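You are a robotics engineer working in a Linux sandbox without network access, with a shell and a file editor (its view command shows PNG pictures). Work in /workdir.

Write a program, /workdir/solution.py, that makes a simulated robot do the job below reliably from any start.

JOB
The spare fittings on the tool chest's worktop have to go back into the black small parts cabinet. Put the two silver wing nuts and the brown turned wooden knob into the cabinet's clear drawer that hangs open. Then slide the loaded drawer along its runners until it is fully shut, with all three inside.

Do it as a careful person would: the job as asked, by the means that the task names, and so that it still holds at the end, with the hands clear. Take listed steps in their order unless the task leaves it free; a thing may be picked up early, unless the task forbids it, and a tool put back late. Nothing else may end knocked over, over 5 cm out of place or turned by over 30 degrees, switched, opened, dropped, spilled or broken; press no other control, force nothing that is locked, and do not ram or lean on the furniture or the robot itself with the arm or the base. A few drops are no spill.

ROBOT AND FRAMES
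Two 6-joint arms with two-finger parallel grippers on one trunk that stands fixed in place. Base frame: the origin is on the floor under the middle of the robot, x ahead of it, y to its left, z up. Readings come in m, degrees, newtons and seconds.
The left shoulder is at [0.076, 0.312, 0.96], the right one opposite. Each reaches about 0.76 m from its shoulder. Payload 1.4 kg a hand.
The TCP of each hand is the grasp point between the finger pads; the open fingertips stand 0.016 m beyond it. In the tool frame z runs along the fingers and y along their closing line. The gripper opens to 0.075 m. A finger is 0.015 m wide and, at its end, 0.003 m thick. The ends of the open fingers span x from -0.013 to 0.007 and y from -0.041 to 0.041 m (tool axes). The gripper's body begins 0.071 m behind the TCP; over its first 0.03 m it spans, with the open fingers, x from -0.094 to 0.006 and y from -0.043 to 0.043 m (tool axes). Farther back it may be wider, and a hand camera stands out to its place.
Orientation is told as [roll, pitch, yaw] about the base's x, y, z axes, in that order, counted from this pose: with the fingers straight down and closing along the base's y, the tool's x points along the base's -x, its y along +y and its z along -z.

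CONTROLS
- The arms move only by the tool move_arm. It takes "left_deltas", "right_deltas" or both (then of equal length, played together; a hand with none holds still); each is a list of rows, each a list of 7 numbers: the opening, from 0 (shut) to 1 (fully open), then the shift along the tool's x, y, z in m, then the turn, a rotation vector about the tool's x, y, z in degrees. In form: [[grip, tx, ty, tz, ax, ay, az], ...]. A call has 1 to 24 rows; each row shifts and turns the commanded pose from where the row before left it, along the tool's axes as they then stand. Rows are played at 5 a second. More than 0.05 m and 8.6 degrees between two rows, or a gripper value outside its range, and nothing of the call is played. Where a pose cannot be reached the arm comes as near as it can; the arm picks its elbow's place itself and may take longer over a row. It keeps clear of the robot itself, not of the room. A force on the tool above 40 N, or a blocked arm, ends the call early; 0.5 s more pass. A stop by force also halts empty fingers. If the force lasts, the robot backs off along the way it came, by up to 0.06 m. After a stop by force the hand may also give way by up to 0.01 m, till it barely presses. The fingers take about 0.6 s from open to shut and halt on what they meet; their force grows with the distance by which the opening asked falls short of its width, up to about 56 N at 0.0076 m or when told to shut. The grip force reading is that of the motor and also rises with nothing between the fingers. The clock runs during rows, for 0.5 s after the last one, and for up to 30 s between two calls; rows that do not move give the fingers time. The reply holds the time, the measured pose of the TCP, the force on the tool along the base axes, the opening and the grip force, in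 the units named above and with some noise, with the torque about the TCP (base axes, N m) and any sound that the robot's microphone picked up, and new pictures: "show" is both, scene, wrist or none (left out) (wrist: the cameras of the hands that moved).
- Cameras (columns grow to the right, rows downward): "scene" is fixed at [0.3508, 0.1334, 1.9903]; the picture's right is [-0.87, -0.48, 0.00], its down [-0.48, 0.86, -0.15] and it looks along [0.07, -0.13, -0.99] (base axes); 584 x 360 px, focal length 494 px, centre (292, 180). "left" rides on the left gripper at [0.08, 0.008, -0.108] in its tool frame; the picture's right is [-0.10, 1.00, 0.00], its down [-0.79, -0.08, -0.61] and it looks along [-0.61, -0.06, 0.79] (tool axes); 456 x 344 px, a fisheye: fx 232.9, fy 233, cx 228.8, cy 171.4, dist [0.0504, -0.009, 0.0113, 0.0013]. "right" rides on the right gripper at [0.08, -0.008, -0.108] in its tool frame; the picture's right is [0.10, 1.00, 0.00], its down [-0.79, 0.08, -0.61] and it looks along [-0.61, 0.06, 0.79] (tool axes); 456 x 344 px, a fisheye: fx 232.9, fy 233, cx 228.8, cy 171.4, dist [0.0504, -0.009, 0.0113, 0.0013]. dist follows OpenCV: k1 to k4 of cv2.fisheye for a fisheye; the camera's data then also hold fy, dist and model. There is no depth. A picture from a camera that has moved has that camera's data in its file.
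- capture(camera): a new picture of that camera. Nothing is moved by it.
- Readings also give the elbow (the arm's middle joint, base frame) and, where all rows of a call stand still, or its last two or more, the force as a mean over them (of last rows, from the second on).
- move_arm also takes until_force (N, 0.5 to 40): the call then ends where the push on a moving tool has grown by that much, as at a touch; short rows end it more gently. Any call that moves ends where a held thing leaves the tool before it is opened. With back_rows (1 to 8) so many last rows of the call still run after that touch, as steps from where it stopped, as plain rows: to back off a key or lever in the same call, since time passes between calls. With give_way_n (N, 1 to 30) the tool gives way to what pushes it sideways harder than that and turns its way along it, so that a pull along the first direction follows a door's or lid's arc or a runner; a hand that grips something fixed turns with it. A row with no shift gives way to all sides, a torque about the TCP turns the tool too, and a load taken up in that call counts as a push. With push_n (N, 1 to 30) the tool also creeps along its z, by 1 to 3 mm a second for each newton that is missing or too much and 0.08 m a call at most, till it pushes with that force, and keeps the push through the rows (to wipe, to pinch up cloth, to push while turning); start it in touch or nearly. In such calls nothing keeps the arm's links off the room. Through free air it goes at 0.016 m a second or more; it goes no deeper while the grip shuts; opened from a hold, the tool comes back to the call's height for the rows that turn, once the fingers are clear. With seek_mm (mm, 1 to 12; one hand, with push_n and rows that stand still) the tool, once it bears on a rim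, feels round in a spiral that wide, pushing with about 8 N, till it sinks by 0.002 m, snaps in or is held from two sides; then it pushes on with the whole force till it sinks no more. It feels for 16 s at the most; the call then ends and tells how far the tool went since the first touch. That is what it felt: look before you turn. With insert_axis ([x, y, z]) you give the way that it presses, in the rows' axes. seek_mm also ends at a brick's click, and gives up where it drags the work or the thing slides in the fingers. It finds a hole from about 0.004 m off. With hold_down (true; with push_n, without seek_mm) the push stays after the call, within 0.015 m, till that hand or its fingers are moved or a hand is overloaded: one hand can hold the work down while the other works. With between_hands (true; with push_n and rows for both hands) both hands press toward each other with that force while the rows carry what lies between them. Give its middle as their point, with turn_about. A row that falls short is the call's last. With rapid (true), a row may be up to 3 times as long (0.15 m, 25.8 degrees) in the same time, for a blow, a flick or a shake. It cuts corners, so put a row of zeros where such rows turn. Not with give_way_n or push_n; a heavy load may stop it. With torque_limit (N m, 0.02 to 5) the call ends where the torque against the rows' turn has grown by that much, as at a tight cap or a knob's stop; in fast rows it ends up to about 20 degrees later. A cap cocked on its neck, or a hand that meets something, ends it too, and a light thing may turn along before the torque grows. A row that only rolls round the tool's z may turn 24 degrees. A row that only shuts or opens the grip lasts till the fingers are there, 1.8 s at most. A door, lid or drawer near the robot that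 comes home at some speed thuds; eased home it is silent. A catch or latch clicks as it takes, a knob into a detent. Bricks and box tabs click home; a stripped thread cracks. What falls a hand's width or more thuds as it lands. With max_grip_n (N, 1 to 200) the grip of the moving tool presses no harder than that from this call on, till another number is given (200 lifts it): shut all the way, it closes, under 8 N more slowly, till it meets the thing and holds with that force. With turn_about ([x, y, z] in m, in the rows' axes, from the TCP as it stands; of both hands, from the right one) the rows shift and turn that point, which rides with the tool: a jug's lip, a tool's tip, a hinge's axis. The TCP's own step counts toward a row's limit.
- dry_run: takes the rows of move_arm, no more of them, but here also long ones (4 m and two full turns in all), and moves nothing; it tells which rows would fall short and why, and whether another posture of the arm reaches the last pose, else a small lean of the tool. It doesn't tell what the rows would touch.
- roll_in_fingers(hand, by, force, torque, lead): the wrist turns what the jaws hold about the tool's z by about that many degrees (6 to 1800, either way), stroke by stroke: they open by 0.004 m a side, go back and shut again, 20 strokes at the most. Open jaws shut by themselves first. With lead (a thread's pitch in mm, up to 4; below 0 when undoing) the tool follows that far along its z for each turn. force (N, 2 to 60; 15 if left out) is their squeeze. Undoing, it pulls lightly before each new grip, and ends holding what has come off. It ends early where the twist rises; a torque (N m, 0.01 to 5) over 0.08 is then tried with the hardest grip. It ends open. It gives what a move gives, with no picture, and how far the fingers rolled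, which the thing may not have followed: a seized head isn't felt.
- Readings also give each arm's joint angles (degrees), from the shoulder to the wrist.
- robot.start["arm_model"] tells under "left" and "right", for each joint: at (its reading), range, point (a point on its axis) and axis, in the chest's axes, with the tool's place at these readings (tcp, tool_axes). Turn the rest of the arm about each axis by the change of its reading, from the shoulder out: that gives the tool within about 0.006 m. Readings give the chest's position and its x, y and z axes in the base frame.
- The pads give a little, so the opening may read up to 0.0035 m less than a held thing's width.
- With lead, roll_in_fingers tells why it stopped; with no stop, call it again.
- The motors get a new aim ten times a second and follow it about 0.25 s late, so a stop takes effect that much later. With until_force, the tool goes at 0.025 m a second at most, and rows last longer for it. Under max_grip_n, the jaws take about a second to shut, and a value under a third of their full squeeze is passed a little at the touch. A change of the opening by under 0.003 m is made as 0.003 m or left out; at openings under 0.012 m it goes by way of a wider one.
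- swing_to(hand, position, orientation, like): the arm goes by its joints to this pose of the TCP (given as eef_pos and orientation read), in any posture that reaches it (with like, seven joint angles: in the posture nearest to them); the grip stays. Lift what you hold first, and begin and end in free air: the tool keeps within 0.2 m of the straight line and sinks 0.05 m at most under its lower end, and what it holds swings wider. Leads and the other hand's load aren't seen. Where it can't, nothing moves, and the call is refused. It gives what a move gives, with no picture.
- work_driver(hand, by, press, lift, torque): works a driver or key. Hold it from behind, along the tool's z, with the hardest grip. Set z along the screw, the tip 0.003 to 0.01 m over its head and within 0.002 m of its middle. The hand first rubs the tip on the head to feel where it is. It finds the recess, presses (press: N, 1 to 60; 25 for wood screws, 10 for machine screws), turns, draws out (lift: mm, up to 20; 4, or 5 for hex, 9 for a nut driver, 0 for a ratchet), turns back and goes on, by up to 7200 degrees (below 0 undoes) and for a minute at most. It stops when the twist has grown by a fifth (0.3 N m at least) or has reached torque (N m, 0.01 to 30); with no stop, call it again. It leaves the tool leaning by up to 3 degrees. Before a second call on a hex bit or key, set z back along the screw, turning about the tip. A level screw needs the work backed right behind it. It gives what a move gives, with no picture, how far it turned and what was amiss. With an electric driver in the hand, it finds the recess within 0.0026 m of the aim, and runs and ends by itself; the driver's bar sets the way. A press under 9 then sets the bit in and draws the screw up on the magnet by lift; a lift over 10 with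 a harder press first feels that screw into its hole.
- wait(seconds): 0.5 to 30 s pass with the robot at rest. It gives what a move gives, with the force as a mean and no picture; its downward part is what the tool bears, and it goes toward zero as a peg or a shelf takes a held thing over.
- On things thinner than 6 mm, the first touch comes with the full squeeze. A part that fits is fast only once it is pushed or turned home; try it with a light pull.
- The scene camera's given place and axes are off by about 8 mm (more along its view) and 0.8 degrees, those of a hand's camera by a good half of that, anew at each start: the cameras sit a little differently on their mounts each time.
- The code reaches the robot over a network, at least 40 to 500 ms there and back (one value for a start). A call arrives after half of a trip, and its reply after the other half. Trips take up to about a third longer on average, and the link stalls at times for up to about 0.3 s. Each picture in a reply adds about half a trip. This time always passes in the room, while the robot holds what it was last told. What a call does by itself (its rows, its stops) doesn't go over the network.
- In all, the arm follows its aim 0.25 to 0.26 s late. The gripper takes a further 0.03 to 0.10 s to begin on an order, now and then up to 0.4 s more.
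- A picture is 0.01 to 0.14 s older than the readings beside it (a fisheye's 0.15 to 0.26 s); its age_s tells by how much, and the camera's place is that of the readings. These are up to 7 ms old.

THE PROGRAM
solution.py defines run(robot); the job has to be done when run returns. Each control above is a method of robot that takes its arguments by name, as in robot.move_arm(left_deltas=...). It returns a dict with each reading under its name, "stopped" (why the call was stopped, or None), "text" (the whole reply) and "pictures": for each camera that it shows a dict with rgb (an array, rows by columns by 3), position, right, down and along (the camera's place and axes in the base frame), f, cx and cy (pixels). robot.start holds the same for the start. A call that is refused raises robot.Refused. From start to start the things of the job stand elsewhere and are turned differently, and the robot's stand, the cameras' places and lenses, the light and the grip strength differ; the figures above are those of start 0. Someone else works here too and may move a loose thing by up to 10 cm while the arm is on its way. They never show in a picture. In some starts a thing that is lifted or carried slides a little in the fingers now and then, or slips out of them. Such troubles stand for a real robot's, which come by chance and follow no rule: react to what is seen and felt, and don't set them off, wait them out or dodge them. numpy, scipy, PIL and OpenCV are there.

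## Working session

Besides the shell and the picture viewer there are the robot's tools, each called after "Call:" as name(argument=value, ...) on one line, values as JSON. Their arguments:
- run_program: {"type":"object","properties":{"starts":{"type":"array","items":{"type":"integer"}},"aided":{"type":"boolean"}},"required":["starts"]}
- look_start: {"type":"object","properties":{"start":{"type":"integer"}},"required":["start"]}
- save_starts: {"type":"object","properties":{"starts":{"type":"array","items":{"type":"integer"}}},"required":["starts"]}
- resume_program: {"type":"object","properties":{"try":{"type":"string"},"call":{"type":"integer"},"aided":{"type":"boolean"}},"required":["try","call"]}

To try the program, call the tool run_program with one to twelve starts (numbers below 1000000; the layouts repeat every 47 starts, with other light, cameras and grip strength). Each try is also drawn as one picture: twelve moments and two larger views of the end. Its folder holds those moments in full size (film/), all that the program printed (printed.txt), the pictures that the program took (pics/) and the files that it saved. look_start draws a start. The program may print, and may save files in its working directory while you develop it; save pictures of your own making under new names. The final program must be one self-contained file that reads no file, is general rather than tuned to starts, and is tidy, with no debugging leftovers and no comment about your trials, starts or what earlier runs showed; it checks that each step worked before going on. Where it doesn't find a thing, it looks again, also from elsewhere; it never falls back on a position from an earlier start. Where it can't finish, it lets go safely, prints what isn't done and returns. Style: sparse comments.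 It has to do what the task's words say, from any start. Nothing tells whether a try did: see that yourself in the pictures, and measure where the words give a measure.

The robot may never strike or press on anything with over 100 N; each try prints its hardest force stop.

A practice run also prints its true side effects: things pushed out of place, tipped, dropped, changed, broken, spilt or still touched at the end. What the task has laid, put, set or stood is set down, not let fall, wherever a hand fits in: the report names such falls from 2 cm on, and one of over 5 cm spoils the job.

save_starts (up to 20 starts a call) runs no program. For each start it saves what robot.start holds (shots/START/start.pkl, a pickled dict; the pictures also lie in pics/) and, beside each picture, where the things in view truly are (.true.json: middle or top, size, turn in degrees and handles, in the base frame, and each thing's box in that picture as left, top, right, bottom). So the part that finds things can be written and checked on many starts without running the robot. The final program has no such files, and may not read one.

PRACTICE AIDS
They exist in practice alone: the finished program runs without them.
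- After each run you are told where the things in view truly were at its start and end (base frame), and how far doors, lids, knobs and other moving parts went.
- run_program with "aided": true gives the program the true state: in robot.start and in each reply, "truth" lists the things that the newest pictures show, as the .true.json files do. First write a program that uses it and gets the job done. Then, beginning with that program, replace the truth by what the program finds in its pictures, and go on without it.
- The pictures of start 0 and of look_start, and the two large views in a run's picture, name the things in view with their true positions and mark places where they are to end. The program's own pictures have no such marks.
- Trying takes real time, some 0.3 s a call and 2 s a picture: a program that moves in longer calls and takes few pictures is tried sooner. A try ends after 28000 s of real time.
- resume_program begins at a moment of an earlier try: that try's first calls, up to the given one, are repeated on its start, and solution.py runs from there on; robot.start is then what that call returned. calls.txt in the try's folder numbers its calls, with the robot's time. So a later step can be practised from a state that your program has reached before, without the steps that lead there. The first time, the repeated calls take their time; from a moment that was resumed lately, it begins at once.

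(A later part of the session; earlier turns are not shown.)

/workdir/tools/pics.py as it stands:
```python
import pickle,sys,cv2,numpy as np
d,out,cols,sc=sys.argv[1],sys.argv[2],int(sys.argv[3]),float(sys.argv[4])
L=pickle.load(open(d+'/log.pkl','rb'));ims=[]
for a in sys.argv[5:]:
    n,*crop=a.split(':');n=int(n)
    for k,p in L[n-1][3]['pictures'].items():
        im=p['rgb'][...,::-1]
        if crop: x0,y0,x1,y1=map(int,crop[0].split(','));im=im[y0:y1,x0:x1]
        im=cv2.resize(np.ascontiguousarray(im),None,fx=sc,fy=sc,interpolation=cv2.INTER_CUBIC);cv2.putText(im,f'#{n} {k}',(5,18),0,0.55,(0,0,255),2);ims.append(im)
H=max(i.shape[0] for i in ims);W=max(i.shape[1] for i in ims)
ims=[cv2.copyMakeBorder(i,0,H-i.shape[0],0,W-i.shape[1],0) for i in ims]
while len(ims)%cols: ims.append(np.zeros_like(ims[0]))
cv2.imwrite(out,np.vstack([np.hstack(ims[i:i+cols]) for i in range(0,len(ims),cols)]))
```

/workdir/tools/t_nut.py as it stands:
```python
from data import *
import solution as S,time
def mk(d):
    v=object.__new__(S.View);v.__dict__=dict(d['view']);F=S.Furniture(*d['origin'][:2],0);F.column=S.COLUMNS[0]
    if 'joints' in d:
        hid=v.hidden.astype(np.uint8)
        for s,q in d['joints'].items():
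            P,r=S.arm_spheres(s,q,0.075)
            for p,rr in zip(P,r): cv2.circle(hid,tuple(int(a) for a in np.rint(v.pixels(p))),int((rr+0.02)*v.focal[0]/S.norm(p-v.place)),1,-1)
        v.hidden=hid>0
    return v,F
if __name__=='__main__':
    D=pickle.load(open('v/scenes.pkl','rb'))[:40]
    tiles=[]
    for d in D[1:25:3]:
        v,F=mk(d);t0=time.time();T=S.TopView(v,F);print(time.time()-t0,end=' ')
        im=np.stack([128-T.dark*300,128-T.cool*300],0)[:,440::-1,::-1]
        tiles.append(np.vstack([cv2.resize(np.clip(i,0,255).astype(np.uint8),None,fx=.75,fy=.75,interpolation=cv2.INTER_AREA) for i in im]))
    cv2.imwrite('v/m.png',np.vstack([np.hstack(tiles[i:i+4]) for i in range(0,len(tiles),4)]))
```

Call:
run_program(starts=[29,12,26,41,18,32], aided=true)

```text
start 29: the program ran to its end; ended at 213 s after 116 calls; force stops 0; side effects: none; picture: runs/013_start29/film.png
truly, at the start (base frame, m): wing nut middle [0.601, -0.043, 0.88], turned -5.0 degrees; bottom right small parts cabinet drawer inside top [0.717, -0.009, 0.882], turned -90.0 degrees; wing nut middle [0.448, -0.037, 0.88], turned -52.0 degrees; turned wooden knob middle [0.546, -0.01, 0.889], turned 172.0 degrees; bottom right small parts cabinet drawer middle [0.716, -0.009, 0.93], slid to 0.1248 (shut 0.0, open 0.125); ruler middle [0.28, 0.52, 0.851], turned 0.0 degrees; eraser middle [0.45, 0.126, 0.876], turned -90.0 degrees; wax tin lid middle [0.42, 0.63, 0.881], turned -90.0 degrees; wax tin middle [0.42, 0.63, 0.866], turned -90.0 degrees; top tool chest drawer middle [0.576, 0.12, 0.744], slid to 0.0 (shut 0.0, open 0.445); second tool chest drawer middle [0.576, 0.12, 0.609], slid to 0.0 (shut 0.0, open 0.445)
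truly, at the end (base frame, m): wing nut middle [0.848, 0.027, 0.887], turned -73.0 degrees; wing nut middle [0.822, -0.024, 0.887], turned 85.0 degrees; turned wooden knob middle [0.881, 0.019, 0.897], turned 101.0 degrees; bottom right small parts cabinet drawer middle [0.84, -0.009, 0.93], slid to -0.0 (shut 0.0, open 0.125); ruler middle [0.28, 0.52, 0.851], turned 0.0 degrees; wax tin lid middle [0.42, 0.63, 0.881], turned -90.0 degrees; wax tin middle [0.42, 0.63, 0.866], turned -90.0 degrees; eraser middle [0.45, 0.126, 0.876], turned -90.0 degrees
truly, parts that move: bottom right small parts cabinet drawer slides from 0 (shut) to 125 (open) mm: 124.8 at the start, -0 to 124.8 on the way, -0 at the end; top tool chest drawer slides from 0 (shut) to 445 (open) mm: 0 at the start, 0 to 0 on the way, 0 at the end; second tool chest drawer slides from 0 (shut) to 445 (open) mm: 0 at the start, 0 to 0 on the way, 0 at the end; top left small parts cabinet drawer slides from 0 (shut) to 125 (open) mm: 0 at the start, 0 to 0 on the way, 0 at the end; bottom left small parts cabinet drawer slides from 0 (shut) to 125 (open) mm: 0 at the start, 0 to 0 on the way, 0 at the end; top middle small parts cabinet drawer slides from 0 (shut) to 125 (open) mm: 0 at the start, 0 to 0 on the way, 0 at the end; bottom middle small parts cabinet drawer slides from 0 (shut) to 125 (open) mm: 0 at the start, 0 to 0 on the way, 0 at the end; top right small parts cabinet drawer slides from 0 (shut) to 125 (open) mm: 0 at the start, 0 to 0 on the way, 0 at the end
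  85.5 #41 Trying again: the nut isn't where it was seen.
 213.4 #116 Done: the wing nuts and the knob are in the drawer, and it is shut.

start 12: the program ran to its end; ended at 202 s after 102 calls; force stops 0; side effects: none; picture: runs/013_start12/film.png
truly, at the start (base frame, m): wing nut middle [0.65, 0.251, 0.88], turned 85.0 degrees; bottom right small parts cabinet drawer inside top [0.717, -0.009, 0.882], turned -90.0 degrees; wing nut middle [0.541, -0.064, 0.88], turned 52.0 degrees; turned wooden knob middle [0.606, 0.127, 0.889], turned 86.0 degrees; bottom right small parts cabinet drawer middle [0.716, -0.009, 0.93], slid to 0.1248 (shut 0.0, open 0.125); eraser middle [0.503, 0.3, 0.876], turned -90.0 degrees; ruler middle [0.28, 0.52, 0.851], turned 0.0 degrees; sanding block middle [0.22, 0.59, 0.865], turned -10.0 degrees; wax tin lid middle [0.42, 0.63, 0.881], turned -90.0 degrees; wax tin middle [0.42, 0.63, 0.866], turned -90.0 degrees; top tool chest drawer middle [0.576, 0.12, 0.744], slid to 0.0 (shut 0.0, open 0.445); second tool chest drawer middle [0.576, 0.12, 0.609], slid to 0.0 (shut 0.0, open 0.445)
truly, at the end (base frame, m): wing nut middle [0.88, -0.058, 0.891], turned 154.0 degrees; bottom right small parts cabinet drawer inside top [0.842, -0.009, 0.882], turned -90.0 degrees; wing nut middle [0.839, -0.001, 0.891], turned 6.0 degrees; turned wooden knob middle [0.888, -0.037, 0.897], turned 50.0 degrees; bottom right small parts cabinet drawer middle [0.84, -0.009, 0.93], slid to -0.0 (shut 0.0, open 0.125); ruler middle [0.28, 0.52, 0.851], turned 0.0 degrees; wax tin lid middle [0.42, 0.63, 0.881], turned -90.0 degrees; wax tin middle [0.42, 0.63, 0.866], turned -90.0 degrees; eraser middle [0.503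, 0.3, 0.876], turned -90.0 degrees; walnut panel middle [0.2, 0.81, 0.861], turned -93.0 degrees; oil bottle cap middle [0.51, 0.77, 1.003], turned -90.0 degrees; oil bottle middle [0.51, 0.77, 0.929], turned -90.0 degrees; pencil middle [0.295, 0.85, 0.854], turned -86.0 degrees
truly, parts that move: bottom right small parts cabinet drawer slides from 0 (shut) to 125 (open) mm: 124.8 at the start, -0 to 124.8 on the way, -0 at the end; top tool chest drawer slides from 0 (shut) to 445 (open) mm: 0 at the start, 0 to 0 on the way, 0 at the end; second tool chest drawer slides from 0 (shut) to 445 (open) mm: 0 at the start, 0 to 0 on the way, 0 at the end; top left small parts cabinet drawer slides from 0 (shut) to 125 (open) mm: 0 at the start, 0 to 0 on the way, 0 at the end; bottom left small parts cabinet drawer slides from 0 (shut) to 125 (open) mm: 0 at the start, 0 to 0 on the way, 0 at the end; top middle small parts cabinet drawer slides from 0 (shut) to 125 (open) mm: 0 at the start, 0 to 0 on the way, 0 at the end; bottom middle small parts cabinet drawer slides from 0 (shut) to 125 (open) mm: 0 at the start, 0 to 0 on the way, 0 at the end; top right small parts cabinet drawer slides from 0 (shut) to 125 (open) mm: 0 at the start, 0 to 0 on the way, 0 at the end
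  45.0 #17 Trying again: the knob isn't where it was seen.
 202.0 #102 Done: the wing nuts and the knob are in the drawer, and it is shut.

start 26: the program ran to its end; ended at 201 s after 101 calls; force stops 0; side effects: none; picture: runs/013_start26/film.png
truly, at the start (base frame, m): wing nut middle [0.445, 0.133, 0.88], turned 43.0 degrees; bottom right small parts cabinet drawer inside top [0.717, -0.009, 0.882], turned -90.0 degrees; wing nut middle [0.492, -0.071, 0.88], turned -7.0 degrees; turned wooden knob middle [0.641, 0.134, 0.889], turned -118.0 degrees; bottom right small parts cabinet drawer middle [0.716, -0.009, 0.93], slid to 0.1248 (shut 0.0, open 0.125); eraser middle [0.486, 0.3, 0.876], turned -90.0 degrees; ruler middle [0.28, 0.52, 0.851], turned 0.0 degrees; sanding block middle [0.22, 0.59, 0.865], turned -10.0 degrees; wax tin lid middle [0.42, 0.63, 0.881], turned -90.0 degrees; wax tin middle [0.42, 0.63, 0.866], turned -90.0 degrees; top tool chest drawer middle [0.576, 0.12, 0.744], slid to 0.0 (shut 0.0, open 0.445); second tool chest drawer middle [0.576, 0.12, 0.609], slid to 0.0 (shut 0.0, open 0.445)
truly, at the end (base frame, m): wing nut middle [0.885, -0.024, 0.891], turned -15.0 degrees; bottom right small parts cabinet drawer inside top [0.841, -0.009, 0.882], turned -90.0 degrees; turned wooden knob middle [0.884, 0.013, 0.897], turned 5.0 degrees; bottom right small parts cabinet drawer middle [0.84, -0.009, 0.93], slid to 0.0004 (shut 0.0, open 0.125); ruler middle [0.28, 0.52, 0.851], turned 0.0 degrees; wax tin lid middle [0.42, 0.63, 0.881], turned -90.0 degrees; wax tin middle [0.42, 0.63, 0.866], turned -90.0 degrees; eraser middle [0.486, 0.3, 0.876], turned -90.0 degrees; oil bottle cap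 middle [0.51, 0.77, 1.003], turned -90.0 degrees; oil bottle middle [0.51, 0.77, 0.929], turned -90.0 degrees
truly, parts that move: bottom right small parts cabinet drawer slides from 0 (shut) to 125 (open) mm: 124.8 at the start, -0 to 124.8 on the way, 0.4 at the end; top tool chest drawer slides from 0 (shut) to 445 (open) mm: 0 at the start, 0 to 0 on the way, 0 at the end; second tool chest drawer slides from 0 (shut) to 445 (open) mm: 0 at the start, 0 to 0 on the way, 0 at the end; top left small parts cabinet drawer slides from 0 (shut) to 125 (open) mm: 0 at the start, 0 to 0 on the way, 0 at the end; top middle small parts cabinet drawer slides from 0 (shut) to 125 (open) mm: 0 at the start, 0 to 0 on the way, 0 at the end; bottom left small parts cabinet drawer slides from 0 (shut) to 125 (open) mm: 0 at the start, 0 to 0 on the way, 0 at the end; bottom middle small parts cabinet drawer slides from 0 (shut) to 125 (open) mm: 0 at the start, 0 to 0 on the way, 0 at the end; top right small parts cabinet drawer slides from 0 (shut) to 125 (open) mm: 0 at the start, 0 to 0 on the way, 0 at the end
 121.3 #59 Trying again: the knob isn't where it was seen.
 201.1 #101 Done: the wing nuts and the knob are in the drawer, and it is shut.

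start 41: the program ran to its end; ended at 167 s after 74 calls; force stops 0; side effects: none; picture: runs/013_start41/film.png
truly, at the start (base frame, m): wing nut middle [0.383, 0.243, 0.88], turned -73.0 degrees; bottom right small parts cabinet drawer inside top [0.717, 0.041, 0.882], turned -90.0 degrees; wing nut middle [0.423, 0.296, 0.88], turned 1.0 degrees; turned wooden knob middle [0.597, 0.302, 0.889], turned -166.0 degrees; bottom right small parts cabinet drawer middle [0.716, 0.041, 0.93], slid to 0.1248 (shut 0.0, open 0.125); eraser middle [0.45, 0.424, 0.876], turned -90.0 degrees; top tool chest drawer middle [0.576, 0.17, 0.744], slid to 0.0 (shut 0.0, open 0.445); ruler middle [0.28, 0.57, 0.851], turned 0.0 degrees; second tool chest drawer middle [0.576, 0.17, 0.609], slid to 0.0 (shut 0.0, open 0.445); wax tin lid middle [0.42, 0.68, 0.881], turned -90.0 degrees; wax tin middle [0.42, 0.68, 0.866], turned -90.0 degrees; sanding block middle [0.22, 0.64, 0.865], turned -10.0 degrees; bottom left small parts cabinet drawer middle [0.84, 0.299, 0.93], slid to 0.0 (shut 0.0, open 0.125)
truly, at the end (base frame, m): wing nut middle [0.748, 0.07, 0.887], turned 81.0 degrees; bottom right small parts cabinet drawer inside top [0.717, 0.041, 0.882], turned -90.0 degrees; wing nut middle [0.423, 0.296, 0.88], turned 1.0 degrees; turned wooden knob middle [0.719, 0.007, 0.901], turned -48.0 degrees; bottom right small parts cabinet drawer middle [0.716, 0.041, 0.93], slid to 0.1241 (shut 0.0, open 0.125); ruler middle [0.28, 0.57, 0.851], turned 0.0 degrees; sanding block middle [0.22, 0.64, 0.865], turned -10.0 degrees; eraser middle [0.448, 0.437, 0.876], turned -71.0 degrees; wax tin lid middle [0.42, 0.68, 0.881], turned -90.0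 degrees; wax tin middle [0.42, 0.68, 0.866], turned -90.0 degrees; leather strop middle [0.05, 0.795, 0.86], turned -90.0 degrees; walnut panel middle [0.2, 0.86, 0.861], turned -93.0 degrees
truly, parts that move: bottom right small parts cabinet drawer slides from 0 (shut) to 125 (open) mm: 124.8 at the start, 124.1 to 124.8 on the way, 124.1 at the end; top tool chest drawer slides from 0 (shut) to 445 (open) mm: 0 at the start, 0 to 0 on the way, 0 at the end; second tool chest drawer slides from 0 (shut) to 445 (open) mm: 0 at the start, 0 to 0 on the way, 0 at the end; bottom left small parts cabinet drawer slides from 0 (shut) to 125 (open) mm: 0 at the start, 0 to 0 on the way, 0 at the end; top left small parts cabinet drawer slides from 0 (shut) to 125 (open) mm: 0 at the start, 0 to 0 on the way, 0 at the end; top middle small parts cabinet drawer slides from 0 (shut) to 125 (open) mm: 0 at the start, 0 to 0 on the way, 0 at the end; bottom middle small parts cabinet drawer slides from 0 (shut) to 125 (open) mm: 0 at the start, 0 to 0 on the way, 0 at the end; top right small parts cabinet drawer slides from 0 (shut) to 125 (open) mm: 0 at the start, 0 to 0 on the way, 0 at the end
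  69.8 #29 Trying again: the nut isn't where it was seen.
 123.5 #53 Trying again: the nut isn't where it was seen.
 150.4 #68 Trying again: the fingers shut beside the nut.
 167.2 #74 Not done: not all parts could be put into the drawer. Outside the drawer: 1 wing nut(s) and 0 knob; the drawer isn't shut.

start 18: the program ran to its end; ended at 185 s after 92 calls; force stops 0; side effects: none; picture: runs/013_start18/film.png
truly, at the start (base frame, m): wing nut middle [0.47, 0.381, 0.88], turned 45.0 degrees; bottom right small parts cabinet drawer inside top [0.667, -0.009, 0.882], turned -90.0 degrees; wing nut middle [0.545, 0.199, 0.88], turned 166.0 degrees; turned wooden knob middle [0.619, 0.194, 0.889], turned -67.0 degrees; bottom right small parts cabinet drawer middle [0.666, -0.009, 0.93], slid to 0.1248 (shut 0.0, open 0.125); ruler middle [0.23, 0.52, 0.851], turned 0.0 degrees; sanding block middle [0.17, 0.59, 0.865], turned -10.0 degrees; eraser middle [0.4, 0.387, 0.876], turned -90.0 degrees; wax tin lid middle [0.37, 0.63, 0.881], turned -90.0 degrees; wax tin middle [0.37, 0.63, 0.866], turned -90.0 degrees; wood shaving middle [0.285, 0.7, 0.852], turned 18.0 degrees; wood shaving middle [0.109, 0.667, 0.853], turned 39.0 degrees; oil bottle cap middle [0.46, 0.77, 1.003], turned -90.0 degrees; oil bottle middle [0.46, 0.77, 0.929], turned -90.0 degrees; walnut panel middle [0.15, 0.81, 0.861], turned -93.0 degrees; pencil middle [0.245, 0.85, 0.854], turned -86.0 degrees
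truly, at the end (base frame, m): wing nut middle [0.791, -0.01, 0.891], turned -44.0 degrees; wing nut middle [0.757, -0.046, 0.888], turned 94.0 degrees; turned wooden knob middle [0.843, -0.037, 0.901], turned -129.0 degrees; bottom right small parts cabinet drawer middle [0.79, -0.009, 0.93], slid to -0.0 (shut 0.0, open 0.125); ruler middle [0.23, 0.52, 0.851], turned 0.0 degrees; eraser middle [0.4, 0.387, 0.876], turned -90.0 degrees
truly, parts that move: bottom right small parts cabinet drawer slides from 0 (shut) to 125 (open) mm: 124.8 at the start, -0 to 124.8 on the way, -0 at the end; top tool chest drawer slides from 0 (shut) to 445 (open) mm: 0 at the start, 0 to 0 on the way, 0 at the end; top left small parts cabinet drawer slides from 0 (shut) to 125 (open) mm: 0 at the start, 0 to 0 on the way, 0 at the end; bottom left small parts cabinet drawer slides from 0 (shut) to 125 (open) mm: 0 at the start, 0 to 0 on the way, 0 at the end; top middle small parts cabinet drawer slides from 0 (shut) to 125 (open) mm: 0 at the start, 0 to 0 on the way, 0 at the end; bottom middle small parts cabinet drawer slides from 0 (shut) to 125 (open) mm: 0 at the start, 0 to 0 on the way, 0 at the end; top right small parts cabinet drawer slides from 0 (shut) to 125 (open) mm: 0 at the start, 0 to 0 on the way, 0 at the end; second tool chest drawer slides from 0 (shut) to 445 (open) mm: 0 at the start, 0 to 0 on the way, 0 at the end
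 184.5 #92 Done: the wing nuts and the knob are in the drawer, and it is shut.

start 32: the program ran to its end; ended at 225 s after 99 calls; force stops 0; side effects: none; picture: runs/013_start32/film.png
truly, at the start (base frame, m): wing nut middle [0.329, 0.236, 0.88], turned 102.0 degrees; bottom right small parts cabinet drawer inside top [0.667, -0.009, 0.882], turned -90.0 degrees; wing nut middle [0.331, 0.135, 0.88], turned 97.0 degrees; turned wooden knob middle [0.436, 0.027, 0.889], turned -113.0 degrees; bottom right small parts cabinet drawer middle [0.666, -0.009, 0.93], slid to 0.1248 (shut 0.0, open 0.125); ruler middle [0.23, 0.52, 0.851], turned 0.0 degrees; sanding block middle [0.17, 0.59, 0.865], turned -10.0 degrees; eraser middle [0.4, 0.351, 0.876], turned -90.0 degrees; wax tin lid middle [0.37, 0.63, 0.881], turned -90.0 degrees; wax tin middle [0.37, 0.63, 0.866], turned -90.0 degrees; wood shaving middle [0.109, 0.667, 0.853], turned 39.0 degrees; wood shaving middle [0.285, 0.7, 0.852], turned 18.0 degrees; oil bottle cap middle [0.46, 0.77, 1.003], turned -90.0 degrees; oil bottle middle [0.46, 0.77, 0.929], turned -90.0 degrees; walnut panel middle [0.15, 0.81, 0.861], turned -93.0 degrees; leather strop middle [0.0, 0.745, 0.86], turned -90.0 degrees
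truly, at the end (base frame, m): wing nut middle [0.84, -0.029, 0.891], turned -19.0 degrees; bottom right small parts cabinet drawer inside top [0.792, -0.009, 0.882], turned -90.0 degrees; wing nut middle [0.755, -0.051, 0.887], turned -167.0 degrees; turned wooden knob middle [0.813, 0.009, 0.901], turned -163.0 degrees; bottom right small parts cabinet drawer middle [0.79, -0.009, 0.93], slid to -0.0 (shut 0.0, open 0.125); ruler middle [0.23, 0.52, 0.851], turned 0.0 degrees; sanding block middle [0.17, 0.59, 0.865], turned -10.0 degrees; eraser middle [0.4, 0.351, 0.876], turned -90.0 degrees; wax tin lid middle [0.37, 0.63, 0.881], turned -90.0 degrees; wax tin middle [0.37, 0.63, 0.866], turned -90.0 degrees; oil bottle cap middle [0.46, 0.77, 1.003], turned -90.0 degrees; oil bottle middle [0.46, 0.77, 0.929], turned -90.0 degrees; walnut panel middle [0.15, 0.81, 0.861], turned -93.0 degrees; leather strop middle [0.0, 0.745, 0.86], turned -90.0 degrees; pencil middle [0.245, 0.85, 0.854], turned -86.0 degrees
truly, parts that move: bottom right small parts cabinet drawer slides from 0 (shut) to 125 (open) mm: 124.8 at the start, -0 to 124.8 on the way, -0 at the end; top tool chest drawer slides from 0 (shut) to 445 (open) mm: 0 at the start, 0 to 0 on the way, 0 at the end; top left small parts cabinet drawer slides from 0 (shut) to 125 (open) mm: 0 at the start, 0 to 0 on the way, 0 at the end; bottom left small parts cabinet drawer slides from 0 (shut) to 125 (open) mm: 0 at the start, 0 to 0 on the way, 0 at the end; top middle small parts cabinet drawer slides from 0 (shut) to 125 (open) mm: 0 at the start, 0 to 0 on the way, 0 at the end; bottom middle small parts cabinet drawer slides from 0 (shut) to 125 (open) mm: 0 at the start, 0 to 0 on the way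, 0 at the end; top right small parts cabinet drawer slides from 0 (shut) to 125 (open) mm: 0 at the start, 0 to 0 on the way, 0 at the end; second tool chest drawer slides from 0 (shut) to 445 (open) mm: 0 at the start, 0 to 0 on the way, 0 at the end
  43.8 #15 Trying again: the knob isn't where it was seen.
 224.5 #99 Done: the wing nuts and the knob are in the drawer, and it is shut.
```

```bash
cd /workdir; cat v/o1.txt | cut -c1-500; cat runs/013_start41/out.txt | grep -v change | cut -c1-170
```

```text
54 ok 240 (-0.001, 127) 25 ['slip knob [-0.141 -0.202] False 252', 'Trying again: the knob has slipped out.', 'slip nut [-0.154 -0.144] False 199', 'Trying again: the nut has slipped out.', 'slip knob [-0.121 -0.222] False 44', 'Trying again: the knob has slipped out.', 'Done: the wing nuts and the knob are in the drawer, and it is shut.']
63 ok 179 (-0.001, 135) 8 ['slip nut [-0.196 -0.069] False 10', 'Trying again: the nut has slipped out.', 'slip nut [-0.141 -0.039] False 207', 'Trying again: the nut has slipped out.', 'Trying again: the nut has slipped out.', 'Done: the wing nuts and the knob are in the drawer, and it is shut.']
64 ok 171 (0.002, 118) 9 ['slip knob [-0.149 -0.016] False 130', 'Trying again: the knob has slipped out.', 'Done: the wing nuts and the knob are in the drawer, and it is shut.']
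70 ok 177 (0.002, 131) 8 ['moved nut [-0.342  0.049] 75', 'Trying again: the nut has slipped out.', 'slip knob [-0.183 -0.136] False 357', 'Trying again: the knob has slipped out.', 'slip knob [-0.146 -0.143] False 77', 'Trying again: the knob has slipped out.', 'Done: the wing nuts and the knob are in the drawer, and it is shut.']
   9.9 #5   sees other [462, 439] 90 s0.00; knob [608, 301] 360 s0.98; nut [394, 244] 60 s0.76; nut [463, 404] 48 s0.73
  19.2 #7   look left 214 0.99 u2.0 [483, 299, 1076] err [6, -2, 6] [ 1.5 -3.4  1.4]
  19.2 #7   sees knob [604, 299] 360 s0.98
  24.6 #8 furniture [779, 168, 870] -0.029558096404947776 -0.129 0.125 [np.float64(1.0), np.float64(1.0)]
  24.6 #8 plan knob [608, 301] 360 s0.98 (('left', 0), 'room', 96, 'cost', 0.4, 'back', 0.09, [0.0, 45.0, 45.0, 60.0, -0.0, 0.0])
  24.6 #8 plan nut [394, 244] 60 s0.76 (('left', 0), 'room', 82, 'cost', 0.3, 'back', 0.075, [-6.0, 71.0, 89.0, 69.0, 5.0, -66.0])
  24.6 #8 plan nut [463, 404] 48 s0.73 (('left', 3), 'room', 12, 'cost', 5.0, 'back', 0.09, [6.0, 69.0, 87.0, 53.0, 25.0, -36.0])
  30.4 #10   look left 152 0.97 u1.0 [576, 301, 1003] err [8, -4, 4] [ 1.7 -3.3  1.1]
  30.4 #10   sees knob [605, 298] 360 s0.97
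  34.5 #13   look left 95 0.91 u0.4 [591, 299, 943] err [8, -4, 5] [ 1.8 -3.3  1.1]
  34.5 #13   sees knob [604, 298] 360 s0.97
  39.8 #16 GRIP knob gap 0.0153 miss [0, 1, 1] lead [2, -3, -1] F [-5.1  0.5  0. ]
  48.9 #20   look left 142 0.99 u1.6 [703, 43, 1078] err [2, -4, 10] [-0.4 -2.8  1.7]
  54.7 #23 heard thud
  63.9 #27   sees other [462, 439] 90 s0.00; nut [394, 244] 60 s0.77; nut [463, 404] 48 s0.74
  63.9 #27 MISSING {'nut': 2, 'knob': 0} out 0.125
  63.9 #27 plan nut [394, 244] 60 s0.77 (('left', 0), 'room', 72, 'cost', 0.3, 'back', 0.06, [-3.0, 69.0, 87.0, 72.0, 0.0, -63.0])
  63.9 #27 plan nut [463, 404] 48 s0.74 (('left', 3), 'room', 12, 'cost', 5.0, 'back', 0.09, [6.0, 69.0, 87.0, 53.0, 25.0, -36.0])
  69.8 #29   look left 109 0.83 u1.8 [395, 245, 951] err [11, -2, -2] [ 2.  -3.5 -0.2]
  69.8 #29   sees nut [432, 292] 360 s0.91; nut(lying) [372, 330] 60 s0.72
  69.8 #29 Trying again: the nut isn't where it was seen.
  76.8 #32   sees other [462, 438] 90 s0.00; nut [394, 244] 60 s0.77; nut [464, 405] 42 s0.74
  76.8 #32 MISSING {'nut': 2, 'knob': 0} out 0.125
  76.8 #32 plan nut [394, 244] 60 s0.77 (('left', 0), 'room', 73, 'cost', 0.3, 'back', 0.06, [-3.0, 69.0, 87.0, 72.0, 0.0, -63.0])
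  76.8 #32 plan nut [464, 405] 42 s0.74 (('left', 3), 'room', 10, 'cost', 5.8, 'back', 0.09, [7.0, 71.0, 90.0, 49.0, 22.0, -29.0])
  82.8 #34   look left 100 0.81 u0.7 [390, 245, 949] err [11, -2, -2] [ 2.1 -3.5 -0.1]
  82.8 #34   sees nut [434, 292] 360 s0.88; nut [394, 239] 108 s0.74; nut [369, 283] 102 s0.72
  86.5 #37   look left 70 0.77 u0.3 [392, 238, 915] err [11, -2, -2] [ 2.  -3.5 -0.2]
  86.5 #37   sees nut [432, 291] 360 s0.92; nut [393, 240] 108 s0.73
  91.9 #40 GRIP nut gap 0.0116 miss [-1, 1, 0] lead [-1, -2, -4] F [-0.5 -0.9  1.2]
 102.8 #44   look left 132 0.89 u1.0 [701, 42, 1064] err [2, -4, 10] [-0.4 -2.8  1.7]
 118.3 #51   sees other [462, 439] 360 s0.00; nut [464, 405] 48 s0.74
 118.3 #51 MISSING {'nut': 1, 'knob': 0} out 0.125
 118.3 #51 plan nut [464, 405] 48 s0.74 (('left', 3), 'room', 11, 'cost', 5.4, 'back', 0.09, [6.0, 69.0, 87.0, 53.0, 25.0, -35.0])
 123.5 #53   look left 128 0.99 u1.3 [436, 368, 983] err [7, -2, 4] [ 1.9 -3.2  0.2]
 123.5 #53   sees other [456, 417] 47 s0.00
 123.5 #53 Trying again: the nut isn't where it was seen.
 129.8 #56   sees other [462, 438] 90 s0.00; nut [464, 404] 42 s0.75
 129.8 #56 MISSING {'nut': 1, 'knob': 0} out 0.125
 129.8 #56 plan nut [464, 404] 42 s0.75 (('left', 3), 'room', 11, 'cost', 5.3, 'back', 0.09, [7.0, 71.0, 90.0, 49.0, 22.0, -29.0])
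 135.2 #58   look left 120 0.98 u0.5 [433, 372, 980] err [7, -2, 4] [ 2.  -3.2  0.3]
 135.2 #58   sees other [456, 418] 56 s0.00
 139.3 #61   look left 99 0.98 u1.6 [446, 383, 922] err [7, -3, 4] [ 2.1 -3.2  0. ]
 139.3 #61   sees other [454, 414] 62 s0.00
 147.7 #67 GRIP nut gap 0.0 miss [0, 0, -6] lead [-5, 0, -6] F [-0.2 -0.3  1.3]
 150.4 #68 Trying again: the fingers shut beside the nut.
 156.0 #71   sees 
 156.0 #71 MISSING {'nut': 1, 'knob': 0} out 0.125
 162.0 #73   look left 195 0.94 u1.2 [475, 303, 1071] err [7, -1, 5] [ 1.7 -3.2  1.1]
 162.0 #73   sees 
 167.2 #74 Not done: not all parts could be put into the drawer. Outside the drawer: 1 wing nut(s) and 0 knob; the drawer isn't shut.
```

View /workdir/runs/013_start41/film.png

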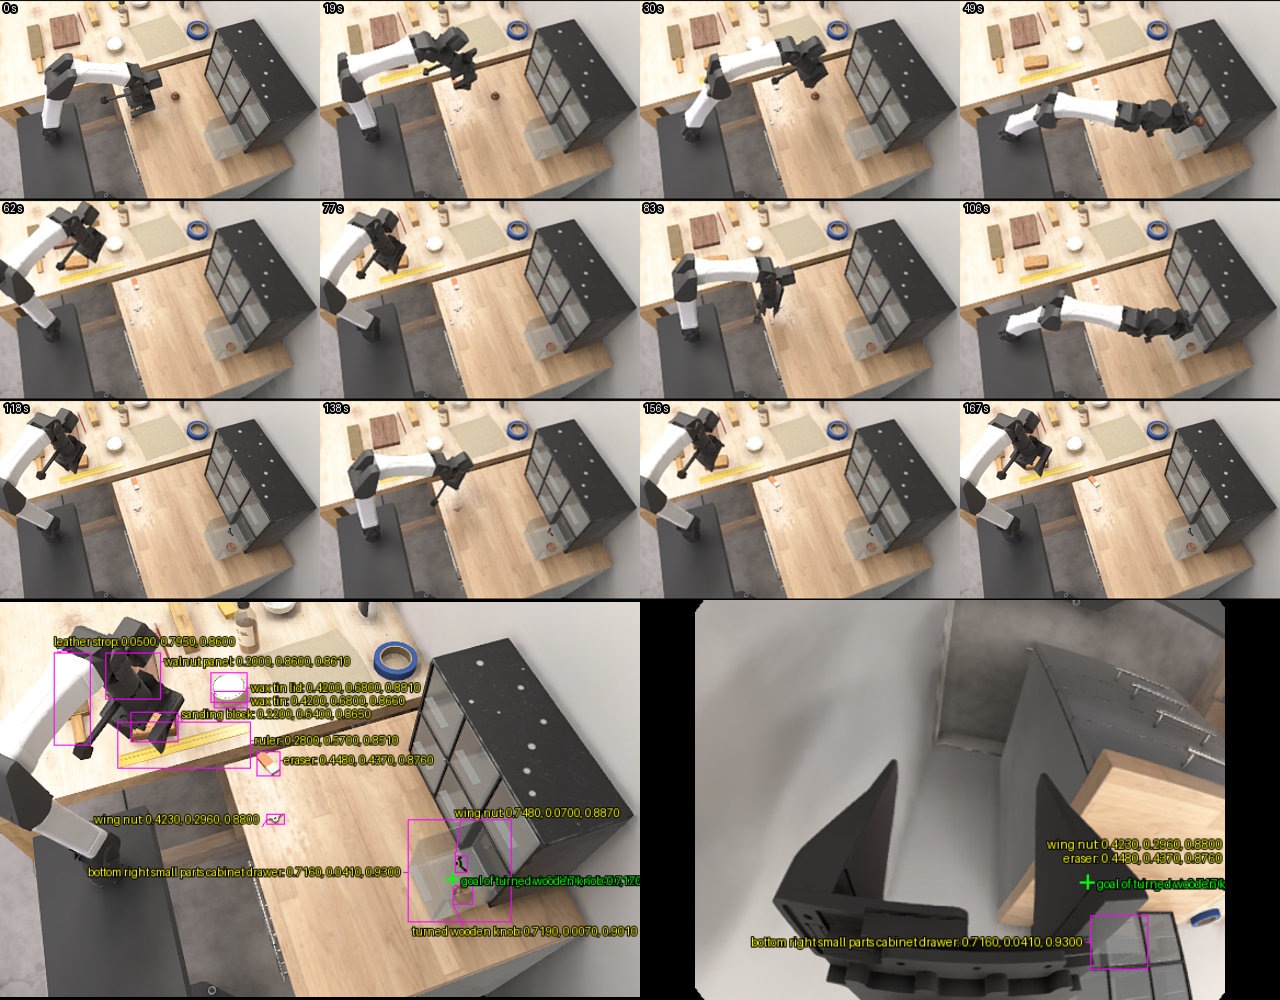

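```bash
cd /workdir; python3 tools/flats.py runs/013_start41 5 7 29 34 53; python3 tools/pics.py runs/013_start41 v/b.png 3 1.3 5:130,60,470,344 7 29
```

```text
5 ['other [462 439] 90 s0.00', 'knob [608 301] 360 s0.98', 'nut [394 244] 60 s0.76', 'nut [463 404] 48 s0.73']
7 ['knob [604 299] 360 s0.98']
29 ['nut [432 292] 360 s0.91', 'nut(lying) [372 330] 60 s0.72']
34 ['nut [434 292] 360 s0.88', 'nut [394 239] 108 s0.74', 'nut [369 283] 102 s0.72']
53 ['other [456 417] 47 s0.00']
```

View /workdir/v/a.png

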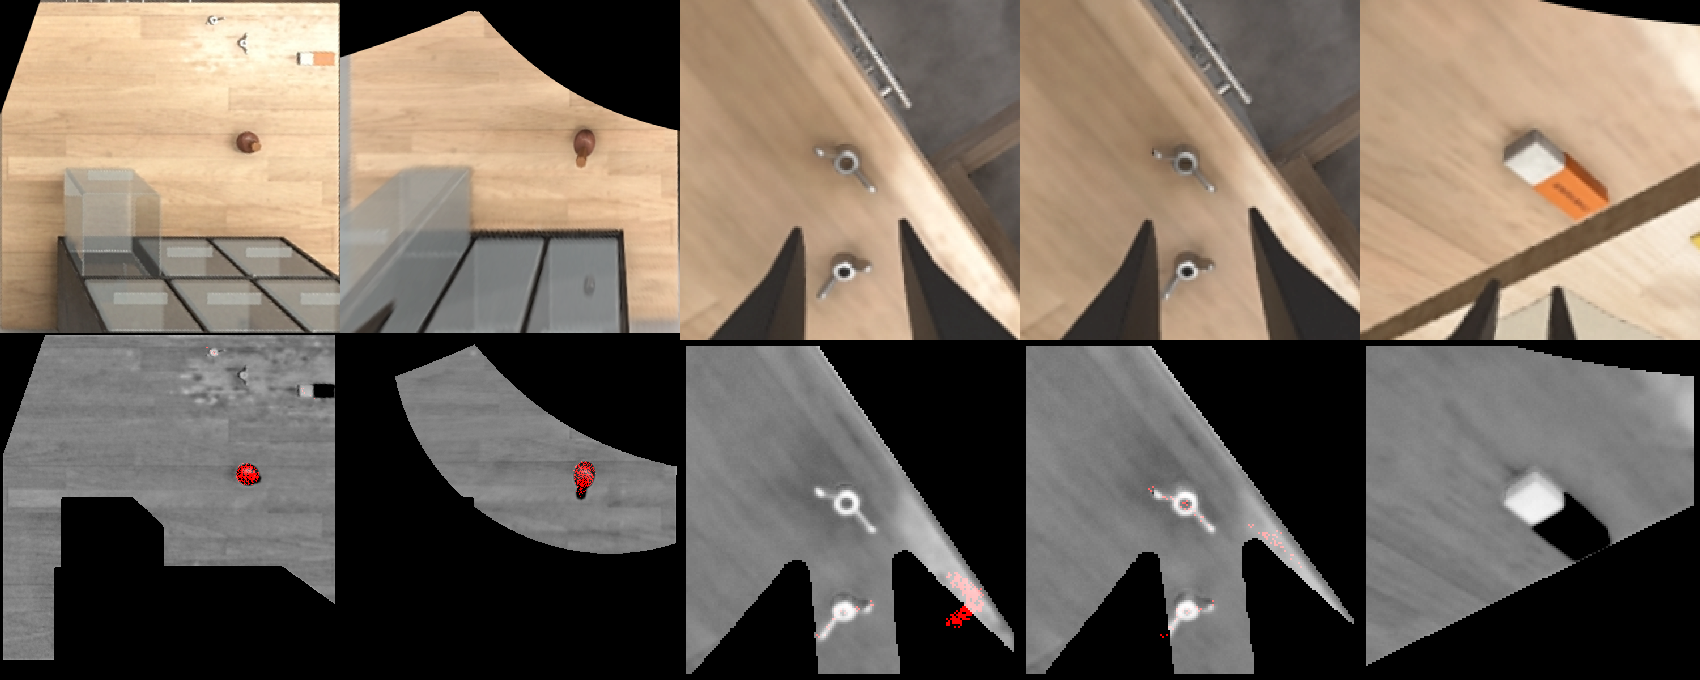

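View /workdir/v/b.png

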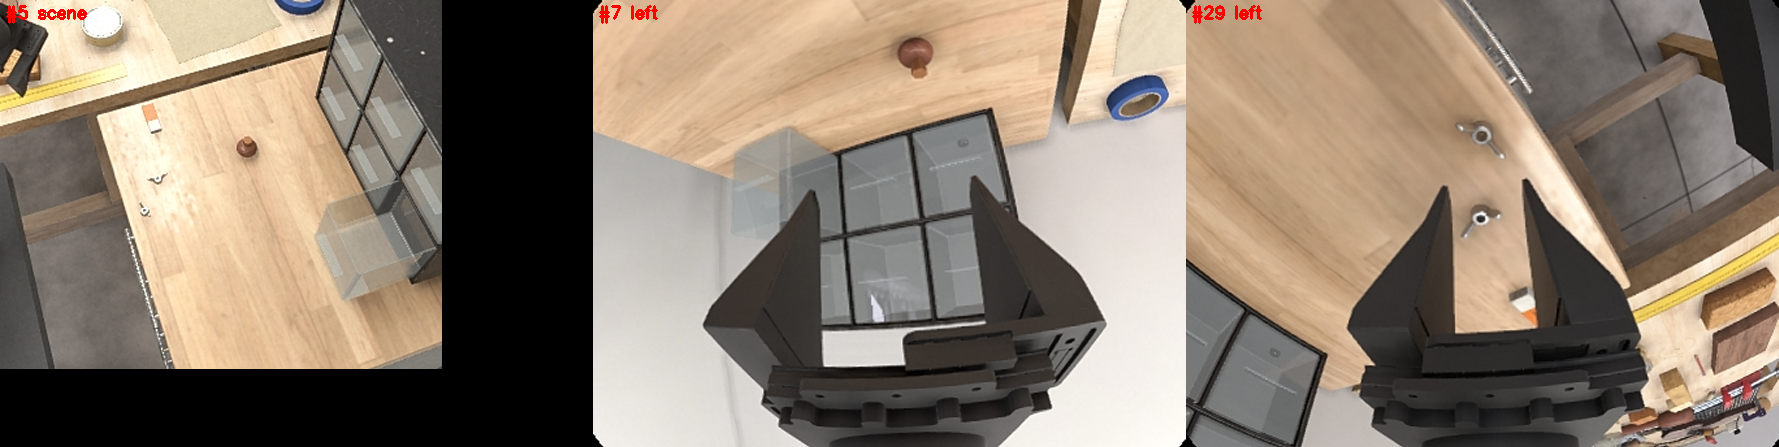

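```bash
cd /workdir; cat tools/t_see.py; cat v/o1.txt | tail -n +5 | cut -c1-420; ls v/*.pkl
```

```text
from t_nut import *
from multiprocessing import Pool
KIND={'wing nut':'nut','turned wooden knob':'knob','eraser':'other'}
def one(a):
    i,d=a;v,F=mk(d);t0=time.time();T=S.Flat(v,F,d.get('near'));found=T.things();dt=time.time()-t0
    truth=[t for t in d['truth'] if t['name'] in KIND and t['centre'][2]<0.895 and S.box_distance(F.local(np.array(t['centre']))+0.01*S.Z,*F.drawer())>0 and t['centre'][0]<F.origin[0]+0.0]
    rows=[];used=set()
    for p in found:
        m=[(S.norm(p.place[:2]-t['centre'][:2]),k) for k,t in enumerate(truth) if KIND[t['name']]==p.kind]
        r=dict(i=i,run=d['run'],tag=d['tag'],side=d['side'],dt=dt,**p.__dict__);r['true']=bool(m and min(m)[0]<0.016)
        if r['true']:
            t=truth[min(m)[1]];used.add(min(m)[1]);r['err']=p.place[:2]-t['centre'][:2];r['dyaw']=(p.heading-t['yaw']+90)%180-90;r['z']=t['centre'][2]
        rows.append(r)
    for k,t in enumerate(truth):
        c=T.cells(F.local(np.array(t['centre'])))
        if k not in used and T.patch(T.seen,c,8).mean()>0.6: rows.append(dict(i=i,run=d['run'],tag=d['tag'],side=d['side'],kind='missed '+KIND[t['name']],true=False,place=np.array(t['centre']),seen=T.patch(T.seen,c,15).mean(),dt=dt))
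    return rows
def dataset(files):
    D=sum((pickle.load(open(f,'rb')) for f in files),[])
    D=[d for d in D if d['side']=='scene' and 'joints' in d or d['tag'].startswith(('pre','near','survey','look'))and d['side']!='scene']
    for d in D:
        if d['tag'].startswith(('pre','near')):
            p=d['pose'][0]+d['pose'][1][:,2]*0.02
            m=[(S.norm(p[:2]-t['centre'][:2]),t['centre']) for t in d['truth'] if KIND.get(t['name'])==d['tag'].split()[1]]
            if m and min(m)[0]<0.06: d['near']=np.array(min(m)[1])+(0.002,-0.003,0);d['side']='close'
    return D
if __name__=='__main__':
    cv2.setNumThreads(1)
    D=dataset(sys.argv[1:])
    with Pool(2) as P: R=sum(P.map(one,list(enumerate(D))),[])
    pickle.dump(R,open('v/see.pkl','wb'));print('time',np.mean([r['dt'] for r in R]))
    for scene in (('scene',),('left','right'),('close',)):
        Q=[r for r in R if r['side'] in scene and (scene!=('close',) or S.norm(r['place'][:2]-D[r['i']]['near'][:2])<0.035)];print(scene)
        for kind in ('nut','knob'):
            for true in (True,False):
                A=[r for r in Q if r['kind']==kind and r['true']==true]
                if not A: continue
                print(kind,true,len(A),'lying',sum(not r['upright'] for r in A))
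                print('   ',*[f'{f} {np.percentile([r[f] for r in A],[0,5,50,95,100]).round(2)}' for f in ('score','contrast','spot','rough','dark','seen') if f in A[0]])
                if true: print('    err',np.percentile([S.norm(r['err'])*1000 for r in A],[50,90,98,100]).round(1),'yaw',np.percentile([abs(r['dyaw']) for r in A],[50,90,98,100]).round(0))
        print([(r['i'],r['kind'],r['place'][:2].round(2).tolist()) for r in Q if r['kind'].startswith('missed') or r['kind']=='other' and not r['true']])
v/d1.pkl
v/err1.pkl
v/err2.pkl
v/scenes.pkl
v/see.pkl
```

Call:
save_starts(starts=[100,101,102,103,104,105,106,107,108,109,110,111,112,113,114,115,116,117,118,119])

```text
shots/100: start.pkl, pics/000_scene.true.json, pics/000_right.true.json, pics/000_left.true.json
shots/101: start.pkl, pics/000_scene.true.json, pics/000_right.true.json, pics/000_left.true.json
shots/102: start.pkl, pics/000_scene.true.json, pics/000_right.true.json, pics/000_left.true.json
shots/103: start.pkl, pics/000_scene.true.json, pics/000_right.true.json, pics/000_left.true.json
shots/104: start.pkl, pics/000_scene.true.json, pics/000_right.true.json, pics/000_left.true.json
shots/105: start.pkl, pics/000_scene.true.json, pics/000_right.true.json, pics/000_left.true.json
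shots/106: start.pkl, pics/000_scene.true.json, pics/000_right.true.json, pics/000_left.true.json
shots/107: start.pkl, pics/000_scene.true.json, pics/000_right.true.json, pics/000_left.true.json
shots/108: start.pkl, pics/000_scene.true.json, pics/000_right.true.json, pics/000_left.true.json
shots/109: start.pkl, pics/000_scene.true.json, pics/000_right.true.json, pics/000_left.true.json
shots/110: start.pkl, pics/000_scene.true.json, pics/000_right.true.json, pics/000_left.true.json
shots/111: start.pkl, pics/000_scene.true.json, pics/000_right.true.json, pics/000_left.true.json
shots/112: start.pkl, pics/000_scene.true.json, pics/000_right.true.json, pics/000_left.true.json
shots/113: start.pkl, pics/000_scene.true.json, pics/000_right.true.json, pics/000_left.true.json
shots/114: start.pkl, pics/000_scene.true.json, pics/000_right.true.json, pics/000_left.true.json
shots/115: start.pkl, pics/000_scene.true.json, pics/000_right.true.json, pics/000_left.true.json
shots/116: start.pkl, pics/000_scene.true.json, pics/000_right.true.json, pics/000_left.true.json
shots/117: start.pkl, pics/000_scene.true.json, pics/000_right.true.json, pics/000_left.true.json
shots/118: start.pkl, pics/000_scene.true.json, pics/000_right.true.json, pics/000_left.true.json
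shots/119: start.pkl, pics/000_scene.true.json, pics/000_right.true.json, pics/000_left.true.json
```

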